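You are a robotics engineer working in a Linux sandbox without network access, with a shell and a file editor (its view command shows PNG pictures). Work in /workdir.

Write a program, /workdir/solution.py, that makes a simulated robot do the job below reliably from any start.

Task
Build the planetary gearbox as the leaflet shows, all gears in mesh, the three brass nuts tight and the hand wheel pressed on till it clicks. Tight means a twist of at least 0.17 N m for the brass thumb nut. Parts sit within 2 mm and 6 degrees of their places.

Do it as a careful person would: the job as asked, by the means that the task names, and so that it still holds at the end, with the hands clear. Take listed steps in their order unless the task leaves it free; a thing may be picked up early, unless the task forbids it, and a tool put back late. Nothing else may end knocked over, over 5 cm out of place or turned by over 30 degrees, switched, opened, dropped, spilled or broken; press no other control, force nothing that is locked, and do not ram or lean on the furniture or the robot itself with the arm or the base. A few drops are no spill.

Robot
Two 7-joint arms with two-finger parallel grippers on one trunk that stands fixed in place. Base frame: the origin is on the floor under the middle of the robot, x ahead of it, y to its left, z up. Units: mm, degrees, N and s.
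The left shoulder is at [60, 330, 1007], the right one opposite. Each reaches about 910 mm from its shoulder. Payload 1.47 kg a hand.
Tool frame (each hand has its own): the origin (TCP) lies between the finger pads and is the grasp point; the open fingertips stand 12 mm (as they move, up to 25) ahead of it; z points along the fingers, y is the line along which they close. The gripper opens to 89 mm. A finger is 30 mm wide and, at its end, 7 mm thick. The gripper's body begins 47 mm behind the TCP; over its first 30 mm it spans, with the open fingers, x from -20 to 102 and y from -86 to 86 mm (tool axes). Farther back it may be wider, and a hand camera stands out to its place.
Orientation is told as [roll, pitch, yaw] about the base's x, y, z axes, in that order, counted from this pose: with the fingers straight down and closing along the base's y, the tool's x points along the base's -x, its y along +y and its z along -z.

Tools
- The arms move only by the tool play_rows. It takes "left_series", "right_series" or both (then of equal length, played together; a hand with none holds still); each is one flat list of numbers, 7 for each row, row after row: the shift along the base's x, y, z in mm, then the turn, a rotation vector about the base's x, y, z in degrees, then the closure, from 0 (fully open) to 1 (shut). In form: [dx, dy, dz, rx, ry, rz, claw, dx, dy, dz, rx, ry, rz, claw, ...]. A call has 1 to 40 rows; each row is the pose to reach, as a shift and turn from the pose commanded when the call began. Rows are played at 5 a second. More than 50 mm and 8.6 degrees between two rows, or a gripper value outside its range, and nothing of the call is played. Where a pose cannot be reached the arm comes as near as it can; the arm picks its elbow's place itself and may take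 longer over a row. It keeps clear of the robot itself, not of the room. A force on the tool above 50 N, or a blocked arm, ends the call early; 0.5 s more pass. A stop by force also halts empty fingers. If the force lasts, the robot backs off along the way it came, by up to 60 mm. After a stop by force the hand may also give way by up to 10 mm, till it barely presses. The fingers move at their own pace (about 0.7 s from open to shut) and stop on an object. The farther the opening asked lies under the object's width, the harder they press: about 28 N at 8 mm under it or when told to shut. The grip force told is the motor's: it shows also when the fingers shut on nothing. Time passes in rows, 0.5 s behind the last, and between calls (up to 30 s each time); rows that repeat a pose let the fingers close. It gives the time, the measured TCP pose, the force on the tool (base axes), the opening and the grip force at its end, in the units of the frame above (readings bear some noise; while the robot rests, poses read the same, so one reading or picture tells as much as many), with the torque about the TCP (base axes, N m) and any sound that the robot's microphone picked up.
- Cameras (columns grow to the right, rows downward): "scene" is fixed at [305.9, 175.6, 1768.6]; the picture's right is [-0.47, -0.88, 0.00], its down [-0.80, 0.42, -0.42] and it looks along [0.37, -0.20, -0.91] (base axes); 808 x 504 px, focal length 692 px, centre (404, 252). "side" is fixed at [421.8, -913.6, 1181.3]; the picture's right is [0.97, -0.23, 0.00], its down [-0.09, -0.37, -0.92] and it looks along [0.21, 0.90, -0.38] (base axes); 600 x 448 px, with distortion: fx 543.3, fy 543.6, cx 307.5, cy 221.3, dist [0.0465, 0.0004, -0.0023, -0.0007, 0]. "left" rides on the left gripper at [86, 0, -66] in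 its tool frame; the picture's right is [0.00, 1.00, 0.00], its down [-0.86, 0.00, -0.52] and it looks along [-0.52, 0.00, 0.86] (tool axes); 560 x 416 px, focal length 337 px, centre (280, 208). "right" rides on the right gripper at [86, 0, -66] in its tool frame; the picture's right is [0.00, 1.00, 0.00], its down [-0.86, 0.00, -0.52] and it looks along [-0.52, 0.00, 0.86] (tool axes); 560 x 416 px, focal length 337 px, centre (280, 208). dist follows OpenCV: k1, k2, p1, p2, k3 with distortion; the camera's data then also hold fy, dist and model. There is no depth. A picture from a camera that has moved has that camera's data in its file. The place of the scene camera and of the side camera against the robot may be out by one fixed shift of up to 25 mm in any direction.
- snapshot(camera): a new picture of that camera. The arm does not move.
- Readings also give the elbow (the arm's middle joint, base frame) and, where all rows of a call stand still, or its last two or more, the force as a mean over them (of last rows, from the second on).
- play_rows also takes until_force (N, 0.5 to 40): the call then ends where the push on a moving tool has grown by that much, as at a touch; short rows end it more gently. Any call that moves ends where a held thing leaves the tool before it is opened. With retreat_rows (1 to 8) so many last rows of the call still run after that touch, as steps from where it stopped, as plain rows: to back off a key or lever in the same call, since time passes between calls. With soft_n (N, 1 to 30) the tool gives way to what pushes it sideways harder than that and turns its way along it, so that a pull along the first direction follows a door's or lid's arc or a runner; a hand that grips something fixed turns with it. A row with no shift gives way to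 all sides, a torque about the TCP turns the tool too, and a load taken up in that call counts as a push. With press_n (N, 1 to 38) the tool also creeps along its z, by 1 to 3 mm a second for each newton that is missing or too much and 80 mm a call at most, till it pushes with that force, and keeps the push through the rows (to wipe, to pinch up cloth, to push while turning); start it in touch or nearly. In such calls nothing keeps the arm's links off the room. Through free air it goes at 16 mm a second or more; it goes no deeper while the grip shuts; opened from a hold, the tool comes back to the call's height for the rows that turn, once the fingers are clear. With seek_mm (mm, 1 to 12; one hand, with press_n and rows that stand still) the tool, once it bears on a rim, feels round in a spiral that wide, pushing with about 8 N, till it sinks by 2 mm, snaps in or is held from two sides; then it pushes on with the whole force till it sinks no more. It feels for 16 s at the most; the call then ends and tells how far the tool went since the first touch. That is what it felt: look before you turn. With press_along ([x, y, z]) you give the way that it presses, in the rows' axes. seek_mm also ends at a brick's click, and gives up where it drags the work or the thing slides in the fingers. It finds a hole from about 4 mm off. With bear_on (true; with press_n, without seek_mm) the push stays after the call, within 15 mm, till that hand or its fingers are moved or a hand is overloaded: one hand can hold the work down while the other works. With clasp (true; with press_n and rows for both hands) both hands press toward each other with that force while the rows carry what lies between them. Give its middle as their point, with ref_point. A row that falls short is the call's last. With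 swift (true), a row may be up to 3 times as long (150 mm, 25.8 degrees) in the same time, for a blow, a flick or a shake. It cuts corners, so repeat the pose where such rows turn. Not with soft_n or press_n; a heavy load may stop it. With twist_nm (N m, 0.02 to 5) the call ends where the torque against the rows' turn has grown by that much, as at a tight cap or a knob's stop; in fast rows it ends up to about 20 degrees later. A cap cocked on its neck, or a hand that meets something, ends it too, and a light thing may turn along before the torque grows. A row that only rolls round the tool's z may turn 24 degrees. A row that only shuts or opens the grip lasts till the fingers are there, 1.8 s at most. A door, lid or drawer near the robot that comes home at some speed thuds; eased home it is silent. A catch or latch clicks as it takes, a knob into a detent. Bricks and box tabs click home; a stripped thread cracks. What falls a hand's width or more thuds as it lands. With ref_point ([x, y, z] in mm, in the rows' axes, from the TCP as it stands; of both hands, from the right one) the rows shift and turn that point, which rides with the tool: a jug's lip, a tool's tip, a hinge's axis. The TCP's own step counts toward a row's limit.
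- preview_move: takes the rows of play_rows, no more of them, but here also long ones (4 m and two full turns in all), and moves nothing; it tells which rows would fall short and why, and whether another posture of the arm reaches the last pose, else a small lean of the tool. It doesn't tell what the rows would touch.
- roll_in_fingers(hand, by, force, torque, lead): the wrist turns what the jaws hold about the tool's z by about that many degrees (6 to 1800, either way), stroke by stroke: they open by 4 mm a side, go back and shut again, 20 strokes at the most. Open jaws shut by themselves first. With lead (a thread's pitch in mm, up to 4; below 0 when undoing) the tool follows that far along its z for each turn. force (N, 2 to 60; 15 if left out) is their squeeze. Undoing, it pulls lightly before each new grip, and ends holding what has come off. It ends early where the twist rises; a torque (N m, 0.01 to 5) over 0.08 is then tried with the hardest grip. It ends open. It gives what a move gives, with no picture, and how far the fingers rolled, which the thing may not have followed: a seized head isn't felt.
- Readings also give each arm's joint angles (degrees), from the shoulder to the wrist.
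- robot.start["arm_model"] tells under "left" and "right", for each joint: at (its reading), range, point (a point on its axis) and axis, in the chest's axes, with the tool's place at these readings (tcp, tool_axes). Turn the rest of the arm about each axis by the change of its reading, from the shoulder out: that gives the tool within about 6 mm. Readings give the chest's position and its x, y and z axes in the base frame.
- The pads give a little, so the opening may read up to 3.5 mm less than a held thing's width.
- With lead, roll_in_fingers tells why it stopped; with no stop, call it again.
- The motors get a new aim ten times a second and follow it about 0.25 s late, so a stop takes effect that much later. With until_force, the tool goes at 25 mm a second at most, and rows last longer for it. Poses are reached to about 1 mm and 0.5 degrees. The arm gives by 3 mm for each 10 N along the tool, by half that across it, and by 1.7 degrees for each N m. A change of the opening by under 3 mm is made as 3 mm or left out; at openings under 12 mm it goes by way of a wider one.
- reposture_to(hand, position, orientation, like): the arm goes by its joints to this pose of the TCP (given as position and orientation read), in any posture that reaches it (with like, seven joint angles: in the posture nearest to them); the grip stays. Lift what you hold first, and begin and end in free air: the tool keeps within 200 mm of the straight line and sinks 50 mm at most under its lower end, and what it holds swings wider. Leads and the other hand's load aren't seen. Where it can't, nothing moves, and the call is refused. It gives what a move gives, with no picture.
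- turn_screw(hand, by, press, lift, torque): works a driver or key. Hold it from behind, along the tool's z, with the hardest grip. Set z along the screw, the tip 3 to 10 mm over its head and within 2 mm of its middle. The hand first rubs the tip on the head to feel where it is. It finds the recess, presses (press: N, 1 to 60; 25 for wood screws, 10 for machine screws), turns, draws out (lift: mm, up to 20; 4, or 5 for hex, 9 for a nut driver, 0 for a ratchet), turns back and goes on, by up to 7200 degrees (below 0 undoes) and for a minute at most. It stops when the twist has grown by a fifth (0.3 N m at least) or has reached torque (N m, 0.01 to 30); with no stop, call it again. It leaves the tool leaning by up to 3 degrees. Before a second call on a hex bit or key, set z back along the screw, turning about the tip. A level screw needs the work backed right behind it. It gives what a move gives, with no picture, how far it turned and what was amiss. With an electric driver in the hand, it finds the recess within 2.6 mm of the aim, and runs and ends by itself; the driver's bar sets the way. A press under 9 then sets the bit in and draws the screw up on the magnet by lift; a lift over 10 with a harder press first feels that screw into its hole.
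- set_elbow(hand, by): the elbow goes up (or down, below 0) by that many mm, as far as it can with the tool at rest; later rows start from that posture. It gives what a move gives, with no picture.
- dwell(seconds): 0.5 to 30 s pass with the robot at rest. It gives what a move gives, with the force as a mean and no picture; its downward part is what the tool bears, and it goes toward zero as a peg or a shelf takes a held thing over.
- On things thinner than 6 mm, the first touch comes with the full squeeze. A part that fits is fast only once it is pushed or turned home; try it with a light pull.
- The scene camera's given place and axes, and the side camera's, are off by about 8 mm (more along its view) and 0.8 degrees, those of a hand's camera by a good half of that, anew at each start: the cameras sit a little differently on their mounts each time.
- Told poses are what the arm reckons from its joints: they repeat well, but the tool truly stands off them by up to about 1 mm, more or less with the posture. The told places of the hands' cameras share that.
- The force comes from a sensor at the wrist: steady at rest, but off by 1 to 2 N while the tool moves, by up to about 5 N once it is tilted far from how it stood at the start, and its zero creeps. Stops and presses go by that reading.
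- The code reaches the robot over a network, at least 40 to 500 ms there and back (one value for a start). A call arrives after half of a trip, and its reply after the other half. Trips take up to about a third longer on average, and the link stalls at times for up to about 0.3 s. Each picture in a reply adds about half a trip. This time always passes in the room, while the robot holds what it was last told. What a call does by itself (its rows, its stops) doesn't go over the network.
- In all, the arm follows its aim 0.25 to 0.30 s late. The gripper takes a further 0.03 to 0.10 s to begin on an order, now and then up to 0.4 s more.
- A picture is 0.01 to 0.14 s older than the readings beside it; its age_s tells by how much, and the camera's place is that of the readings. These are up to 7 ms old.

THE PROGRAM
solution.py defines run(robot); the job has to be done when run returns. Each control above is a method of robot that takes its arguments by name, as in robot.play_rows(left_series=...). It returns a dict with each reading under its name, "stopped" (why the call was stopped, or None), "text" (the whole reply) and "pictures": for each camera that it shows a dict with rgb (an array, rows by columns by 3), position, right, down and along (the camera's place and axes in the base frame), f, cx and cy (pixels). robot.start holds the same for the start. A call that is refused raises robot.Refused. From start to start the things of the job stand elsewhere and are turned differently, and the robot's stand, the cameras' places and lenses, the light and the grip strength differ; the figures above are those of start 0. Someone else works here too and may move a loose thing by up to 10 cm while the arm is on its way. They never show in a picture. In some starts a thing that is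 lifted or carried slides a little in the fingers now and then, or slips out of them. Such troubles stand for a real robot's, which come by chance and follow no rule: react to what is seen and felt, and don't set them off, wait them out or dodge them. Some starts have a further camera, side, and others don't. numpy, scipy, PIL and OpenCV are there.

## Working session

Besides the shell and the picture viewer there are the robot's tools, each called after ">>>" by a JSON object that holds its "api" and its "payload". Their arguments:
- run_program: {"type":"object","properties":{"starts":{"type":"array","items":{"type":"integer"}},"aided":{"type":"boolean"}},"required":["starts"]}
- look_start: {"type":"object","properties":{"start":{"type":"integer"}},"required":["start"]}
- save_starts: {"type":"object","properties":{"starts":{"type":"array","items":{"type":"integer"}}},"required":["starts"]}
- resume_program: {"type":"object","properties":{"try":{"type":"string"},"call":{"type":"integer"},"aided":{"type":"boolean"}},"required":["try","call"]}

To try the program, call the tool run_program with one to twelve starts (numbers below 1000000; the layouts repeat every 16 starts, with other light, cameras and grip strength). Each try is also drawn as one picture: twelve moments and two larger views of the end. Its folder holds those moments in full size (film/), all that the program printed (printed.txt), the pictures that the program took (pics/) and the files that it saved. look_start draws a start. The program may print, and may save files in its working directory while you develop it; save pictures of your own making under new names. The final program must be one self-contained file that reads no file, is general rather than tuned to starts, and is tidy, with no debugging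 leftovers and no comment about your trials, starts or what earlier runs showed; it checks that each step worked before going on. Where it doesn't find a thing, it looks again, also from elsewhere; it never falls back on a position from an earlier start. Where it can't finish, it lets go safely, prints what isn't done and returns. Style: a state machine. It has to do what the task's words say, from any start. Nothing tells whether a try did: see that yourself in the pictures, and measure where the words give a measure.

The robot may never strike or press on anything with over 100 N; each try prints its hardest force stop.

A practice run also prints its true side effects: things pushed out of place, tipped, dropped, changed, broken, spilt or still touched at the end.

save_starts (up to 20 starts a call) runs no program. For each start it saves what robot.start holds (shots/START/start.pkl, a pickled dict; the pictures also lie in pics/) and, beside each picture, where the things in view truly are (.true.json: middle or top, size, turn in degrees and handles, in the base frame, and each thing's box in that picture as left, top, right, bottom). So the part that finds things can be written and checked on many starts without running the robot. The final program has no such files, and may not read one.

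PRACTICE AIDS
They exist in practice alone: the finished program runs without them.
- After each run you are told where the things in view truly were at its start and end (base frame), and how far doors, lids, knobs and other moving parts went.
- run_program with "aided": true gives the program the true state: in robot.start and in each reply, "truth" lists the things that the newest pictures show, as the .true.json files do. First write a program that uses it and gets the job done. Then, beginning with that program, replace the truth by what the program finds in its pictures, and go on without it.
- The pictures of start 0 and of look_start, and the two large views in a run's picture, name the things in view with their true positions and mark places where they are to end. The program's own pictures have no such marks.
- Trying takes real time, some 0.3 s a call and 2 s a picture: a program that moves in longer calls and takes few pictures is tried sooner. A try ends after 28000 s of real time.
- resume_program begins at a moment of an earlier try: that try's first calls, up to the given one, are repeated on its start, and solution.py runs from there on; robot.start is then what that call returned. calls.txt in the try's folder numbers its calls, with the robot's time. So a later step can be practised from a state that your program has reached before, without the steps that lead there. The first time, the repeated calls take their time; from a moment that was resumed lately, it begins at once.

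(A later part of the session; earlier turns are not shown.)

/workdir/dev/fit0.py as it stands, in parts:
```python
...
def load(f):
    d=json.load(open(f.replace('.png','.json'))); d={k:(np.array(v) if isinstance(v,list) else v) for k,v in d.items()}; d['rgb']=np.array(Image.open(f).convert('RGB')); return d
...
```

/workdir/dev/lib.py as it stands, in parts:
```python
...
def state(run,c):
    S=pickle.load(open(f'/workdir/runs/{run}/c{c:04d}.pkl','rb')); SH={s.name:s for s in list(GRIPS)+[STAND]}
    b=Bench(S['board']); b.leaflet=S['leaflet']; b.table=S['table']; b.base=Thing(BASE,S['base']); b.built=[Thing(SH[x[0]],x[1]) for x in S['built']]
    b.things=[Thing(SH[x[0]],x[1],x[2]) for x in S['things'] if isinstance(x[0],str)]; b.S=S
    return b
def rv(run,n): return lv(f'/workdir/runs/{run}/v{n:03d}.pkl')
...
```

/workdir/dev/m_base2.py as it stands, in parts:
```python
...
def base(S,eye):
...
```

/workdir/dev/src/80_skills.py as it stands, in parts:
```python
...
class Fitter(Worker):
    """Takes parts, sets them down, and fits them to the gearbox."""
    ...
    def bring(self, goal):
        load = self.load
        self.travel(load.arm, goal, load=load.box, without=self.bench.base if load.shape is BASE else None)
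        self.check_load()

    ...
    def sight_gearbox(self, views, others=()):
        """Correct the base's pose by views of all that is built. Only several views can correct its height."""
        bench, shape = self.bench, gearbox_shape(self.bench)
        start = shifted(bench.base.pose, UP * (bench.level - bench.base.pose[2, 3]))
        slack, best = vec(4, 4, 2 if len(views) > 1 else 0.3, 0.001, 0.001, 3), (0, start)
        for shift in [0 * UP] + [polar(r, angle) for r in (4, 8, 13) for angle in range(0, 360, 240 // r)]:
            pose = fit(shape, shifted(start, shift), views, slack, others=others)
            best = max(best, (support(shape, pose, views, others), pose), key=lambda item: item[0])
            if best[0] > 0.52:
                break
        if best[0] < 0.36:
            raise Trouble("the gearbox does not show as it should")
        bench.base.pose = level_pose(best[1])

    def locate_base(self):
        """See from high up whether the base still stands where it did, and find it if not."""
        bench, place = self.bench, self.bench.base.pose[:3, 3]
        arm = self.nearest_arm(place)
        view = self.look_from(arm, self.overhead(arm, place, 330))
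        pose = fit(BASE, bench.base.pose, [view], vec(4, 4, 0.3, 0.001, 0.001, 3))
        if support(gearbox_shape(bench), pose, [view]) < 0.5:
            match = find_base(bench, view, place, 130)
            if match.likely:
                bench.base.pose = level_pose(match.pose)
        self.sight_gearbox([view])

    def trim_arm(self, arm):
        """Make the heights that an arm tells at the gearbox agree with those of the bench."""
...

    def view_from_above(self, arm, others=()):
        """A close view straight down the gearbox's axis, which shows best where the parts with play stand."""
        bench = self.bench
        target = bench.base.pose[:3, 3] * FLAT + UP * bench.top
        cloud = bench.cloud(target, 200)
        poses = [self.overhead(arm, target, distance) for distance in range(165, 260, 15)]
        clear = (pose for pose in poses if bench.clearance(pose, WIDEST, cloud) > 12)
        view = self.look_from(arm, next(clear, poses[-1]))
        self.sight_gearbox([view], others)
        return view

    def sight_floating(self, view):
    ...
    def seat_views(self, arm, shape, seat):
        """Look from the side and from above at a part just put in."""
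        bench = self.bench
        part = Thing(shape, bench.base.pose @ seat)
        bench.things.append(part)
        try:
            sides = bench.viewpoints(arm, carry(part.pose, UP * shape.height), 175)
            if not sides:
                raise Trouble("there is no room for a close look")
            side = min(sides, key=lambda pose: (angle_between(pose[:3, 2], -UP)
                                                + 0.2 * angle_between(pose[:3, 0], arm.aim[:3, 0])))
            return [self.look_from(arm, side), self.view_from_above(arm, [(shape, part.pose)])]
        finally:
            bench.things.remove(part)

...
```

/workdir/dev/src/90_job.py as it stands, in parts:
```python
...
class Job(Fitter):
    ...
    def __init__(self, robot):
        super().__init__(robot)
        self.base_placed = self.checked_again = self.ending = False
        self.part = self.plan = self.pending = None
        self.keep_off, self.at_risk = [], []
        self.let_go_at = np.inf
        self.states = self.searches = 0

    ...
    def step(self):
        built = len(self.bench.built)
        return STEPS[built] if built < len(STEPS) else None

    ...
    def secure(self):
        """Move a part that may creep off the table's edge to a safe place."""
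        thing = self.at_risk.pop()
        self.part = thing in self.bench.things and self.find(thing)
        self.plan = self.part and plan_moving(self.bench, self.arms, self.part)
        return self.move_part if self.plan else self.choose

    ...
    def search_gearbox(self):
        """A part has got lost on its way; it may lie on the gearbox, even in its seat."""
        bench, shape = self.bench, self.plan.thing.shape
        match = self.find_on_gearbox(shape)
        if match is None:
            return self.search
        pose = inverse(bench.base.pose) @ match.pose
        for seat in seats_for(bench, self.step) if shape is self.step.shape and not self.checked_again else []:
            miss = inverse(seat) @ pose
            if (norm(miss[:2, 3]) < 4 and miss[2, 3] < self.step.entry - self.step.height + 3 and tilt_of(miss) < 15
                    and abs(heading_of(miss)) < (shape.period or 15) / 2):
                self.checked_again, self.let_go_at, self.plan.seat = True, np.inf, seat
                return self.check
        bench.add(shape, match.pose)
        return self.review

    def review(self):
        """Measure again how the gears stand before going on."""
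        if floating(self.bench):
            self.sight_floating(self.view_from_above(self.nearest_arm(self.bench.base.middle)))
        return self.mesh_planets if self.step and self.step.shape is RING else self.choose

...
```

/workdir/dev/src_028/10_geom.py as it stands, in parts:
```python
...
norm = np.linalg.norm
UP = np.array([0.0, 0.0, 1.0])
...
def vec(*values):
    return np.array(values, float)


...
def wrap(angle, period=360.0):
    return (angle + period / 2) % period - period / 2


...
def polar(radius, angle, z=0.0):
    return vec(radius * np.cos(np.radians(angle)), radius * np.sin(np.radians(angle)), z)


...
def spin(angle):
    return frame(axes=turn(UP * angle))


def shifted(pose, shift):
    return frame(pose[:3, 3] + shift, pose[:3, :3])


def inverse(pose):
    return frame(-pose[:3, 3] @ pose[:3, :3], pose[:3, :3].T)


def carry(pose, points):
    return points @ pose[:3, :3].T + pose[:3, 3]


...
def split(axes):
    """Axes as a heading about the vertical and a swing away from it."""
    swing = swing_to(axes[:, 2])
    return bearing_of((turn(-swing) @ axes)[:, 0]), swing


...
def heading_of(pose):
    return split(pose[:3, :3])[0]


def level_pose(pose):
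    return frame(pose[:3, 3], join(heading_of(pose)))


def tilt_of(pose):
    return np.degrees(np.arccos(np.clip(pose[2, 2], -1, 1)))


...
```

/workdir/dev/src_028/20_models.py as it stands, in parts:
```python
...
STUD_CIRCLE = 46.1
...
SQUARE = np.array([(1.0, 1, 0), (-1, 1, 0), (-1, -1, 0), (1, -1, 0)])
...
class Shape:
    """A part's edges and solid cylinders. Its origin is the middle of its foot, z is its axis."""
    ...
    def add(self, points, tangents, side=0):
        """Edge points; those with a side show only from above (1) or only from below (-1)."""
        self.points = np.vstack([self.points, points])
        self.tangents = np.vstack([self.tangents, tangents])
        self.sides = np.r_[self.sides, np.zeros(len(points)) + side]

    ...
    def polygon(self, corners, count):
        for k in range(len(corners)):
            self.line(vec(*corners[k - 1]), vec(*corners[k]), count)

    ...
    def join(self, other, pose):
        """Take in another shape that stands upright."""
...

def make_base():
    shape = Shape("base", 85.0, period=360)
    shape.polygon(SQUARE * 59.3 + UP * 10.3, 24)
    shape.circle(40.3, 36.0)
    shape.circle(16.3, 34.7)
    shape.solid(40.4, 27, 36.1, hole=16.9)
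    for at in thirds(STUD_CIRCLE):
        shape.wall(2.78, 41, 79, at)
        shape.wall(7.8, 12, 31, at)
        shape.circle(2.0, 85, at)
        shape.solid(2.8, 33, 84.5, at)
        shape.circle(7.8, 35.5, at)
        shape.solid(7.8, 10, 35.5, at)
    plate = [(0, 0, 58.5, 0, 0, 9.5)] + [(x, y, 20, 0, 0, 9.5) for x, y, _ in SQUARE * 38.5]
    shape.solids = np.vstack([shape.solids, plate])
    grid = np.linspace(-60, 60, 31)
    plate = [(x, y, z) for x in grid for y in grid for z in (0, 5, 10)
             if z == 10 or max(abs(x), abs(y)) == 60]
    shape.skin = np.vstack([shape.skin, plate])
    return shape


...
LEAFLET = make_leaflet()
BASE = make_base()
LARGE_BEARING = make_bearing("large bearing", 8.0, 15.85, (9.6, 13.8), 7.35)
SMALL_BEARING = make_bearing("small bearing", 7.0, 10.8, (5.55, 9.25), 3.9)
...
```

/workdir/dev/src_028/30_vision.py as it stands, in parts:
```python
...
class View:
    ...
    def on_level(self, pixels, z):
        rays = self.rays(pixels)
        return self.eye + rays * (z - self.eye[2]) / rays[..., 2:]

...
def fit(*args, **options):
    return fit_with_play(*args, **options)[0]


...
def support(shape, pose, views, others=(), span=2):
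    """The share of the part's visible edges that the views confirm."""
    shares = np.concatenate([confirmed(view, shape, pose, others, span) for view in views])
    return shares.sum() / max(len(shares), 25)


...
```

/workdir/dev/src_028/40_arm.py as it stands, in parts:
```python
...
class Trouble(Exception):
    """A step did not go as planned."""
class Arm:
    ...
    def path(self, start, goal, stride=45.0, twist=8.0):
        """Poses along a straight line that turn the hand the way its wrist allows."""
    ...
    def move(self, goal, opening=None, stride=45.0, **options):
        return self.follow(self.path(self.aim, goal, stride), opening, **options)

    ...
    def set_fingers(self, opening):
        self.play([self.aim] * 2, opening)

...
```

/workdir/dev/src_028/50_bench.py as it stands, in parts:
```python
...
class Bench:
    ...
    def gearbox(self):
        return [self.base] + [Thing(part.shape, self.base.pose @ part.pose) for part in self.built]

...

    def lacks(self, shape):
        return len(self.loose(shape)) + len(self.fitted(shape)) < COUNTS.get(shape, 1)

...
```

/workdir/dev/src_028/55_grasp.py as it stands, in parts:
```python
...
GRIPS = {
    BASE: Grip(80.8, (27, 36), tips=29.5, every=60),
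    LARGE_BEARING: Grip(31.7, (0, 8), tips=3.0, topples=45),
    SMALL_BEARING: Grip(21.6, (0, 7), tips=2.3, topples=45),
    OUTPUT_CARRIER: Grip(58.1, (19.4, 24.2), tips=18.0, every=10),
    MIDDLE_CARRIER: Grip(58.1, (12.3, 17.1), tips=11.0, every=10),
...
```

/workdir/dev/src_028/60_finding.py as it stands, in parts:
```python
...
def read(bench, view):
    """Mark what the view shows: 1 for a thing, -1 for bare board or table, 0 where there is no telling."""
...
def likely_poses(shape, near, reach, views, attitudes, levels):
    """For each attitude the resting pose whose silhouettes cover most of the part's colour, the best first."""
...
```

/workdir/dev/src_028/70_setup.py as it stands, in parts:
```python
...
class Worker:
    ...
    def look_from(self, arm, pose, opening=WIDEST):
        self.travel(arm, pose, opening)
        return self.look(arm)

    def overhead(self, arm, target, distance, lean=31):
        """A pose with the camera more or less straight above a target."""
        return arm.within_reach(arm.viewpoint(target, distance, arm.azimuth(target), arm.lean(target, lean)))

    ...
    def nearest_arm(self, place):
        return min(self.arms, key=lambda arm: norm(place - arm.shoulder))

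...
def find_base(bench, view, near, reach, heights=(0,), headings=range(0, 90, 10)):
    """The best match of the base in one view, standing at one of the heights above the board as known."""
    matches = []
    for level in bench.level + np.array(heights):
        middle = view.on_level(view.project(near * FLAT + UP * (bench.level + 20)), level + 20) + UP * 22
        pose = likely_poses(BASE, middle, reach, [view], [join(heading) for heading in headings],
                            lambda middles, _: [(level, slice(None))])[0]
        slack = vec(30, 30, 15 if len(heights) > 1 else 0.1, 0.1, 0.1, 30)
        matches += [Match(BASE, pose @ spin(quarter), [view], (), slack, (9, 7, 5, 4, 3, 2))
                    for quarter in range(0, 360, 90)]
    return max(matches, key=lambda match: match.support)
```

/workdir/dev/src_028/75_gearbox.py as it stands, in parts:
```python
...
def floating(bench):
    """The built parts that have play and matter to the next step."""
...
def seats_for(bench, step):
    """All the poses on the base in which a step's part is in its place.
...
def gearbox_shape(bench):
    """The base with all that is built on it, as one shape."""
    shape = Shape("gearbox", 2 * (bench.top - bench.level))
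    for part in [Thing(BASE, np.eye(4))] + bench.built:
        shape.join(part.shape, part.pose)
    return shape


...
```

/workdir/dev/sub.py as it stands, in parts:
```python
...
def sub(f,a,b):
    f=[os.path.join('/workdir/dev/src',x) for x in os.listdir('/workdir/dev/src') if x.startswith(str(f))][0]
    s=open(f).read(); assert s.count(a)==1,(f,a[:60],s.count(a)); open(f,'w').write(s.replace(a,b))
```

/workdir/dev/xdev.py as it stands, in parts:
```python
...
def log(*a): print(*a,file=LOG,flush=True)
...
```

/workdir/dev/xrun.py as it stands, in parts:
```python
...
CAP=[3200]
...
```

```bash
cd /workdir/dev; sed -n 166,186p src/20_models.py; sed -n 296,303p src/20_models.py; cat > /tmp/e.py <<'E'
from sub import sub
sub(20,'''def make_base():
    shape = Shape("base", 85.0, period=360)
    shape.polygon(SQUARE * 59.3 + UP * 10.3, 24)
''','''def make_plate():
    shape = Shape("base plate", 10.3)
    shape.polygon(SQUARE * 59.3 + UP * 10.3, 24)
    return shape


def make_base():
    shape = Shape("base", 85.0, period=360)
    shape.add(PLATE.points, PLATE.tangents)
''')
sub(20,'''BASE = make_base()
''','''PLATE = make_plate()
BASE = make_base()
''')
sub(50,'''    def lacks(self, shape):
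''','''    def strays(self):
        """The loose parts that lie on the gearbox."""
        return [thing for thing in self.things
                if thing.shape in GRIPS and abs(carry(inverse(self.base.pose), thing.middle)[:2]).max() < 60]

    def lacks(self, shape):
''')
sub(70,'''        pose = likely_poses(BASE, middle, reach, [view], [join(heading) for heading in headings],
                            lambda middles, _: [(level, slice(None))])[0]
''','''        for within in (reach, 25):
            pose = likely_poses(BASE, middle, within, [view], [join(heading) for heading in headings],
                                lambda middles, _: [(level, slice(None))])[0]
            middle = BASE.middle(pose)
''')
sub(80,'''        bench, shape = self.bench, gearbox_shape(self.bench)
        start =''','''        bench, shape = self.bench, gearbox_shape(self.bench)
        others = [*others, *((thing.shape, thing.pose) for thing in bench.strays())]
        start =''')
sub(80,'''        """See from high up whether the base still stands where it did, and find it if not."""
        bench, place = self.bench, self.bench.base.pose[:3, 3]
        arm = self.nearest_arm(place)
        view = self.look_from(arm, self.overhead(arm, place, 330))
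        pose = fit(BASE, bench.base.pose, [view], vec(4, 4, 0.3, 0.001, 0.001, 3))
        if support(gearbox_shape(bench), pose, [view]) < 0.5:
            match = find_base(bench, view, place, 130)
            if match.likely:
                bench.base.pose = level_pose(match.pose)
        self.sight_gearbox([view])
''','''        """See from high up where the base stands. Its plate tells, since a fallen part may hide the rest."""
        bench, place = self.bench, self.bench.base.pose[:3, 3]
        arm, aside = self.nearest_arm(place), polar(50 * (self.troubles > 1), 100 * self.troubles)
        view = self.look_from(arm, self.overhead(arm, place + aside, 330))
        poses = [fit(PLATE, pose, [view], vec(4, 4, 0.3, 0.001, 0.001, 3))
                 for pose in (bench.base.pose, find_base(bench, view, place, 150).pose)]
        stayed, moved = (support(PLATE, pose, [view]) for pose in poses)
        if max(stayed, moved) < 0.4:
            raise Trouble("the base is not to be seen")
        bench.base.pose = level_pose(poses[1] if moved > stayed + 0.12 else poses[0])
''')
sub(80,'''    def view_from_above(self, arm, others=()):''','''    def view_from_above(self, arm):''')
sub(80,'''        self.sight_gearbox([view], others)
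        return view
''','''        self.sight_gearbox([view])
        return view
''')
sub(80,'''self.view_from_above(arm, [(shape, part.pose)])]''','''self.view_from_above(arm)]''')
sub(90,'''        for seat in seats_for(bench, self.step) if shape is self.step.shape and not self.checked_again else []:
            miss = inverse(seat) @ pose
            if (norm(miss[:2, 3]) < 4 and miss[2, 3] < self.step.entry - self.step.height + 3 and tilt_of(miss) < 15
                    and abs(heading_of(miss)) < (shape.period or 15) / 2):
                self.checked_again, self.let_go_at, self.plan.seat = True, np.inf, seat
                return self.check
        bench.add(shape, match.pose)
        return self.review
''','''        for seat in seats_for(bench, self.step) if shape is self.step.shape and not self.checked_again else []:
            miss = inverse(seat) @ pose
            if (norm(miss[:2, 3]) < 4 and miss[2, 3] < self.step.entry - self.step.height + 3 and tilt_of(miss) < 15
                    and abs(heading_of(miss)) <= (4 if shape.radius > STUD_CIRCLE else 15)):
                self.checked_again, self.let_go_at, self.plan.seat = True, np.inf, seat
                return self.check
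        stray = bench.add(shape, match.pose)
        if shape is not self.step.shape:
            self.to_move.append(stray)
        return self.review
''')
sub(90,'''        """Measure again how the gears stand before going on."""
        if floating(self.bench):
''','''        """Measure again how the gears stand before going on, unless a part lies on them."""
        if self.bench.strays():
            return self.choose
        if floating(self.bench):
''')
sub(90,'''        """Move a part that may creep off the table's edge to a safe place."""''','''        """Move a part that may creep off the table's edge, or has fallen on the gearbox, to a safe place."""''')
E
PYTHONPATH=. python3 /tmp/e.py; sed -i 's/self\.at_risk/self.to_move/g' src/90_job.py; grep -n "to_move" src/90_job.py; awk 'length>120' src/*.py
```

```text
def make_board():
    """The board has a green top in a narrow wooden rim."""
    shape = Shape("board", 0.0)
    shape.polygon(SQUARE * (*GREEN_HALF, 0), 100)
    x, y = BOARD_HALF
    rim = [(u, side * y) for u in np.arange(-x, x + 1, 2) for side in (1, -1)]
    rim += [(side * x, v) for v in np.arange(-y, y + 1, 2) for side in (1, -1)]
    shape.skin = np.array([(u, v, z) for u, v in rim for z in (0, -BOARD_THICKNESS / 2)])
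    return shape


def make_leaflet():
    """The sheet lies in its own y-z plane, with the origin in the middle of its lower edge."""
    width, height = LEAFLET_SIZE
    shape = Shape("leaflet", height)
    shape.polygon([(0, y * width / 2, (z + 1) * height / 2) for y, z, _ in SQUARE], 40)
    shape.skin = np.array([(0, y, z) for y in np.linspace(-width / 2, width / 2, 60)
                           for z in np.linspace(0, height, 43)])
    return shape
    shape.solid(9.5, 0, 10.2)
    return shape


BOARD = make_board()
LEAFLET = make_leaflet()
BASE = make_base()
LARGE_BEARING = make_bearing("large bearing", 8.0, 15.85, (9.6, 13.8), 7.35)
15:        self.keep_off, self.to_move = [], []
46:        self.to_move = [thing for thing in self.bench.things if self.bench.may_fall(thing)]
88:        thing = self.to_move.pop()
98:        if self.to_move:
242:            self.to_move.append(stray)
```

```bash
cd /workdir/dev; cat > t_locate.py <<'E'
from lib import *
for d in sorted(glob.glob('/workdir/runs/02[2-8]_start*')):
    run=os.path.basename(d); L=open(d+'/log.txt').read().split('\n'); seen=0
    for k,l in enumerate(L):
        m=re.match(r'CHECK (\d+) t\d+ recover',l)
        if not m or seen>2: continue
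        seen+=1
        try: b=state(run,int(m.group(1)))
        except Exception: continue
        if b.S['load'] or not b.things and not b.built:
            if not b.S['load'] or b.S['load'][1]!='base': pass
        try: v=rv(run,b.S['npic']+1)
        except Exception: continue
        if v.eye[2]<b.level+280: continue
        if b.S['load'] and b.S['load'][1]=='base': b.base.pose=level_pose(shifted(b.base.pose,(v.on_level(v.centre,b.level)-b.base.pose[:3,3])))
        read(b,v); t=time.time(); place=b.base.pose[:3,3]; f=find_base(b,v,place,150)
        P=[fit(PLATE,p,[v],vec(4,4,.3,.001,.001,3)) for p in (b.base.pose,f.pose)]
        print(run[4:],len(b.built),'stay %.2f moved %.2f'%tuple(support(PLATE,p,[v]) for p in P),'f%.2f'%f.support,(P[0]-b.base.pose)[:2,3].round(1),(P[1]-b.base.pose)[:2,3].round(1),'%.0f'%wrap(heading_of(P[1])-heading_of(b.base.pose)),'%.1fs'%(time.time()-t),flush=True)
E
timeout 560 python3 t_locate.py
```

```text
start33 5 stay 0.89 moved 0.88 f0.76 [-0.6 -0. ] [-0.6 -0. ] -0 0.1s
start33 14 stay 0.87 moved 0.86 f0.35 [-0.8 -0.3] [-0.8 -0.3] 0 0.1s
start34 2 stay 0.93 moved 0.94 f0.74 [-0.5  0.2] [-0.5  0.2] -0 0.1s
start34 14 stay 0.87 moved 0.86 f0.35 [-0.7  0.3] [-0.7  0.3] -0 0.1s
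start34 16 stay 0.81 moved 0.77 f0.30 [-0.5  0.5] [-0.5  0.5] -0 0.1s
start38 12 stay 0.84 moved 0.82 f0.39 [ 1.4 -0.3] [ 1.4 -0.4] -1 0.1s
start38 13 stay 0.81 moved 0.82 f0.33 [ 1.5 -0.7] [ 1.5 -0.7] -1 0.1s
start38 18 stay 0.75 moved 0.74 f0.33 [ 1.1 -0.4] [ 1.1 -0.4] -0 0.1s
start39 10 stay 0.94 moved 0.95 f0.53 [-0.5  0.2] [-0.5  0.2] 0 0.1s
start39 16 stay 0.82 moved 0.84 f0.36 [0.1 0.3] [0.  0.3] 0 0.1s
start39 16 stay 0.83 moved 0.84 f0.35 [ 0.3 -0.1] [ 0.3 -0.1] 0 0.1s
start40 2 stay 1.03 moved 1.05 f0.74 [ 0.2 -0.1] [ 0.2 -0.1] 0 0.1s
start40 3 stay 1.07 moved 1.07 f0.74 [0.1 0.2] [0.1 0.2] 0 0.1s
start40 12 stay 1.02 moved 1.02 f0.50 [0.1 0. ] [0.1 0. ] 0 0.1s
start41 13 stay 0.95 moved 0.95 f0.38 [-0.1 -0.3] [-0.1 -0.3] -1 0.1s
start41 13 stay 0.93 moved 0.92 f0.36 [-0.4  0.2] [-0.4  0.2] -0 0.1s
start46 9 stay 0.95 moved 0.92 f0.55 [0.1 0.4] [0.1 0.4] -1 0.1s
start47 3 stay 0.94 moved 0.94 f0.76 [-0.2 -0.2] [-0.2 -0.2] 0 0.1s
start47 11 stay 0.91 moved 0.91 f0.45 [0.2 0.7] [0.2 0.7] 1 0.1s
start48 0 stay 0.56 moved 0.95 f0.83 [ 3.1 -3.7] [10.1 -3.6] 0 0.1s
start50 10 stay 1.05 moved 1.02 f0.59 [-0.7 -0.1] [-0.7 -0. ] 0 0.1s
start52 15 stay 0.90 moved 0.91 f0.37 [-1.4  0.7] [-1.4  0.7] 0 0.1s
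start52 15 stay 0.91 moved 0.91 f0.40 [0.2 0.5] [0.2 0.5] 0 0.1s
start52 18 stay 0.84 moved 0.83 f0.32 [-0.   0.8] [-0.1  0.8] 0 0.1s
start57 7 stay 0.91 moved 0.93 f0.51 [1.  0.8] [1.  0.8] -0 0.1s
start57 13 stay 0.90 moved 0.89 f0.36 [0.7 0.5] [0.7 0.5] 0 0.1s
start57 13 stay 0.92 moved 0.88 f0.35 [0.  0.7] [0.  0.7] -0 0.1s
start61 6 stay 0.90 moved 0.91 f0.52 [-1.1 -1.1] [-1.1 -1.1] -0 0.1s
start62 13 stay 0.91 moved 0.91 f0.37 [-0.1  0. ] [-0.1  0. ] -0 0.1s
start63 0 stay 0.97 moved 0.97 f0.84 [-0.1  0.4] [-0.1  0.4] -0 0.1s
start64 3 stay 1.00 moved 1.00 f0.74 [-0.1 -0.2] [-0.1 -0.2] -0 0.1s
start65 0 stay 0.81 moved 0.82 f0.75 [-0.   0.3] [-0.   0.3] -0 0.1s
start65 0 stay 0.87 moved 0.86 f0.79 [-0.2  0.5] [-0.2  0.5] 0 0.1s
start67 16 stay 0.76 moved 0.84 f0.33 [-0.2 -0. ] [-0.2  0. ] 0 0.2s
start69 13 stay 0.98 moved 0.97 f0.33 [ 1.1 -1.5] [ 1.1 -1.5] -0 0.1s
start69 16 stay 0.99 moved 0.92 f0.36 [ 1.6 -1.4] [ 1.5 -1.4] -0 0.1s
start69 16 stay 0.84 moved 0.83 f0.36 [-0.1  0.1] [-0.1  0.1] -0 0.1s
start70 0 stay 0.96 moved 0.96 f0.86 [-0.2  0.1] [-0.2  0.1] 0 0.1s
start70 11 stay 0.84 moved 0.84 f0.42 [-0.2 -1. ] [-0.2 -1. ] 0 0.1s
start70 16 stay 0.75 moved 0.69 f0.29 [-0.4 -1.1] [-0.5 -1.2] 1 0.1s
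start71 9 stay 0.96 moved 0.97 f0.53 [-1.8 -1.3] [-1.8 -1.3] -0 0.1s
start71 9 stay 0.98 moved 0.97 f0.53 [-0.2 -0.6] [-0.2 -0.6] 0 0.1s
start71 9 stay 0.98 moved 0.98 f0.52 [-0.1 -0.6] [-0.1 -0.6] 0 0.1s
start73 13 stay 0.91 moved 0.90 f0.37 [1.7 0.3] [1.7 0.3] -0 0.1s
start75 0 stay 0.86 moved 0.86 f0.68 [-1.9  2.3] [-1.9  2.3] 0 0.1s
start79 0 stay 1.01 moved 1.01 f0.85 [-1.1  0.1] [-1.1  0.1] 0 0.1s
start79 13 stay 0.99 moved 0.97 f0.36 [-0.  -0.1] [-0.  -0.1] 0 0.1s
start79 13 stay 0.96 moved 0.94 f0.36 [0.  0.1] [-0.   0.1] 0 0.1s
start66 9 stay 0.91 moved 0.91 f0.54 [-0.6 -0.6] [-0.7 -0.6] -0 0.1s
start68 0 stay 0.99 moved 0.99 f0.83 [0.4 1.1] [0.4 1.1] 1 0.1s
start76 15 stay 0.90 moved 0.89 f0.36 [-0.1  1.8] [-0.2  1.8] 0 0.1s
start77 16 stay 0.80 moved 0.82 f0.37 [0. 0.] [-0.  0.] 0 0.1s
start81 0 stay 0.82 moved 0.82 f0.79 [ 0.1 -0.2] [ 0.1 -0.2] 0 0.1s
start85 0 stay 0.91 moved 0.91 f0.82 [ 0.  -0.7] [ 0.  -0.7] -0 0.1s
start85 17 stay 0.78 moved 0.77 f0.29 [0.3 0. ] [0.3 0.1] 0 0.1s
start86 9 stay 0.97 moved 0.97 f0.56 [ 0.5 -0.7] [ 0.5 -0.7] 0 0.1s
start87 0 stay 0.38 moved 0.93 f0.84 [0.7 2.3] [43.4 16.1] 13 0.1s
start87 8 stay 0.94 moved 0.94 f0.55 [0.1 0.4] [0.1 0.4] 0 0.1s
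start95 0 stay 0.93 moved 0.93 f0.81 [-1.  -0.2] [-1.  -0.2] -0 0.1s
start95 12 stay 0.95 moved 0.93 f0.42 [-0.1 -0.9] [-0.1 -0.9] -0 0.1s
start95 12 stay 0.93 moved 0.90 f0.42 [-0.2 -0.9] [-0.2 -0.9] -0 0.1s
start83 0 stay 0.03 moved 1.03 f0.83 [-1.5 -0.4] [ 58.9 -30.6] -0 0.1s
start83 0 stay 0.05 moved 1.06 f0.82 [-1.7 -2.1] [ 59.3 -35. ] -0 0.1s
start83 0 stay 0.04 moved 1.03 f0.81 [-0.6  1.3] [ 59.2 -35.2] -0 0.1s
start84 0 stay 0.95 moved 0.95 f0.85 [ 0.5 -0.2] [ 0.5 -0.2] -0 0.1s
start90 16 stay 0.86 moved 0.83 f0.36 [-0.9  1.6] [-0.9  1.6] -0 0.1s
start92 6 stay 0.97 moved 0.99 f0.56 [-0.2 -0. ] [-0.2 -0. ] 0 0.1s
start94 12 stay 0.91 moved 0.91 f0.36 [-0.3 -0.1] [-0.3 -0.1] 0 0.1s
start94 12 stay 0.92 moved 0.92 f0.37 [-0.4 -0.1] [-0.4 -0.1] 0 0.1s
start94 12 stay 0.90 moved 0.90 f0.35 [-0.5 -0.1] [-0.5 -0.1] 0 0.1s
```

```bash
cd /workdir/dev; sed -i 's/if max(stayed, moved) < 0.4:/if max(stayed, moved) < 0.55:/' src/80_skills.py; cat > exp9.py <<'E'
# dev: let go of parts over the gearbox on purpose, to exercise the recovery
_lu=Fitter.line_up; DROP={}; CAP[0]=3600
def _line_up(w,mouth,over):
    if not DROP:
        R=np.random.default_rng(int(abs(w.bench.base.pose[0,3]*1e6))%100000)
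        kinds=[0,1,int(R.integers(2,5)),5,6,int(R.integers(7,10)),10,11,12,13,int(R.integers(14,17)),17,18]
        for k in R.choice(kinds,5,replace=False): DROP[int(k)]=(polar(R.choice([1,2.5,6,14,25,40]),R.uniform(0,360),R.uniform(6,22)),R.uniform(-10,10))
        DROP[99]=None; log('  DROPS',sorted(DROP))
    k=len(w.bench.built)
    if k in DROP:
        d,tw=DROP.pop(k); a=w.load.arm
        goal=shifted(a.aim@spin(tw),d)
        a.move(shifted(a.aim,UP*d[2]),stride=10); w.bring(goal); a.set_fingers(GRIPS[w.load.shape].opening+6); a.set_fingers(GRIPS[w.load.shape].width-10)
        log('  DROP',w.load.shape.name,d.round(1),round(tw),'gap',a.gap); raise Trouble('dropped on purpose')
    return _lu(w,mouth,over)
Fitter.line_up=_line_up
E
./mk.sh exp9.py; rm -rf src_029; cp -r src src_029
```

```text
(no output)
```

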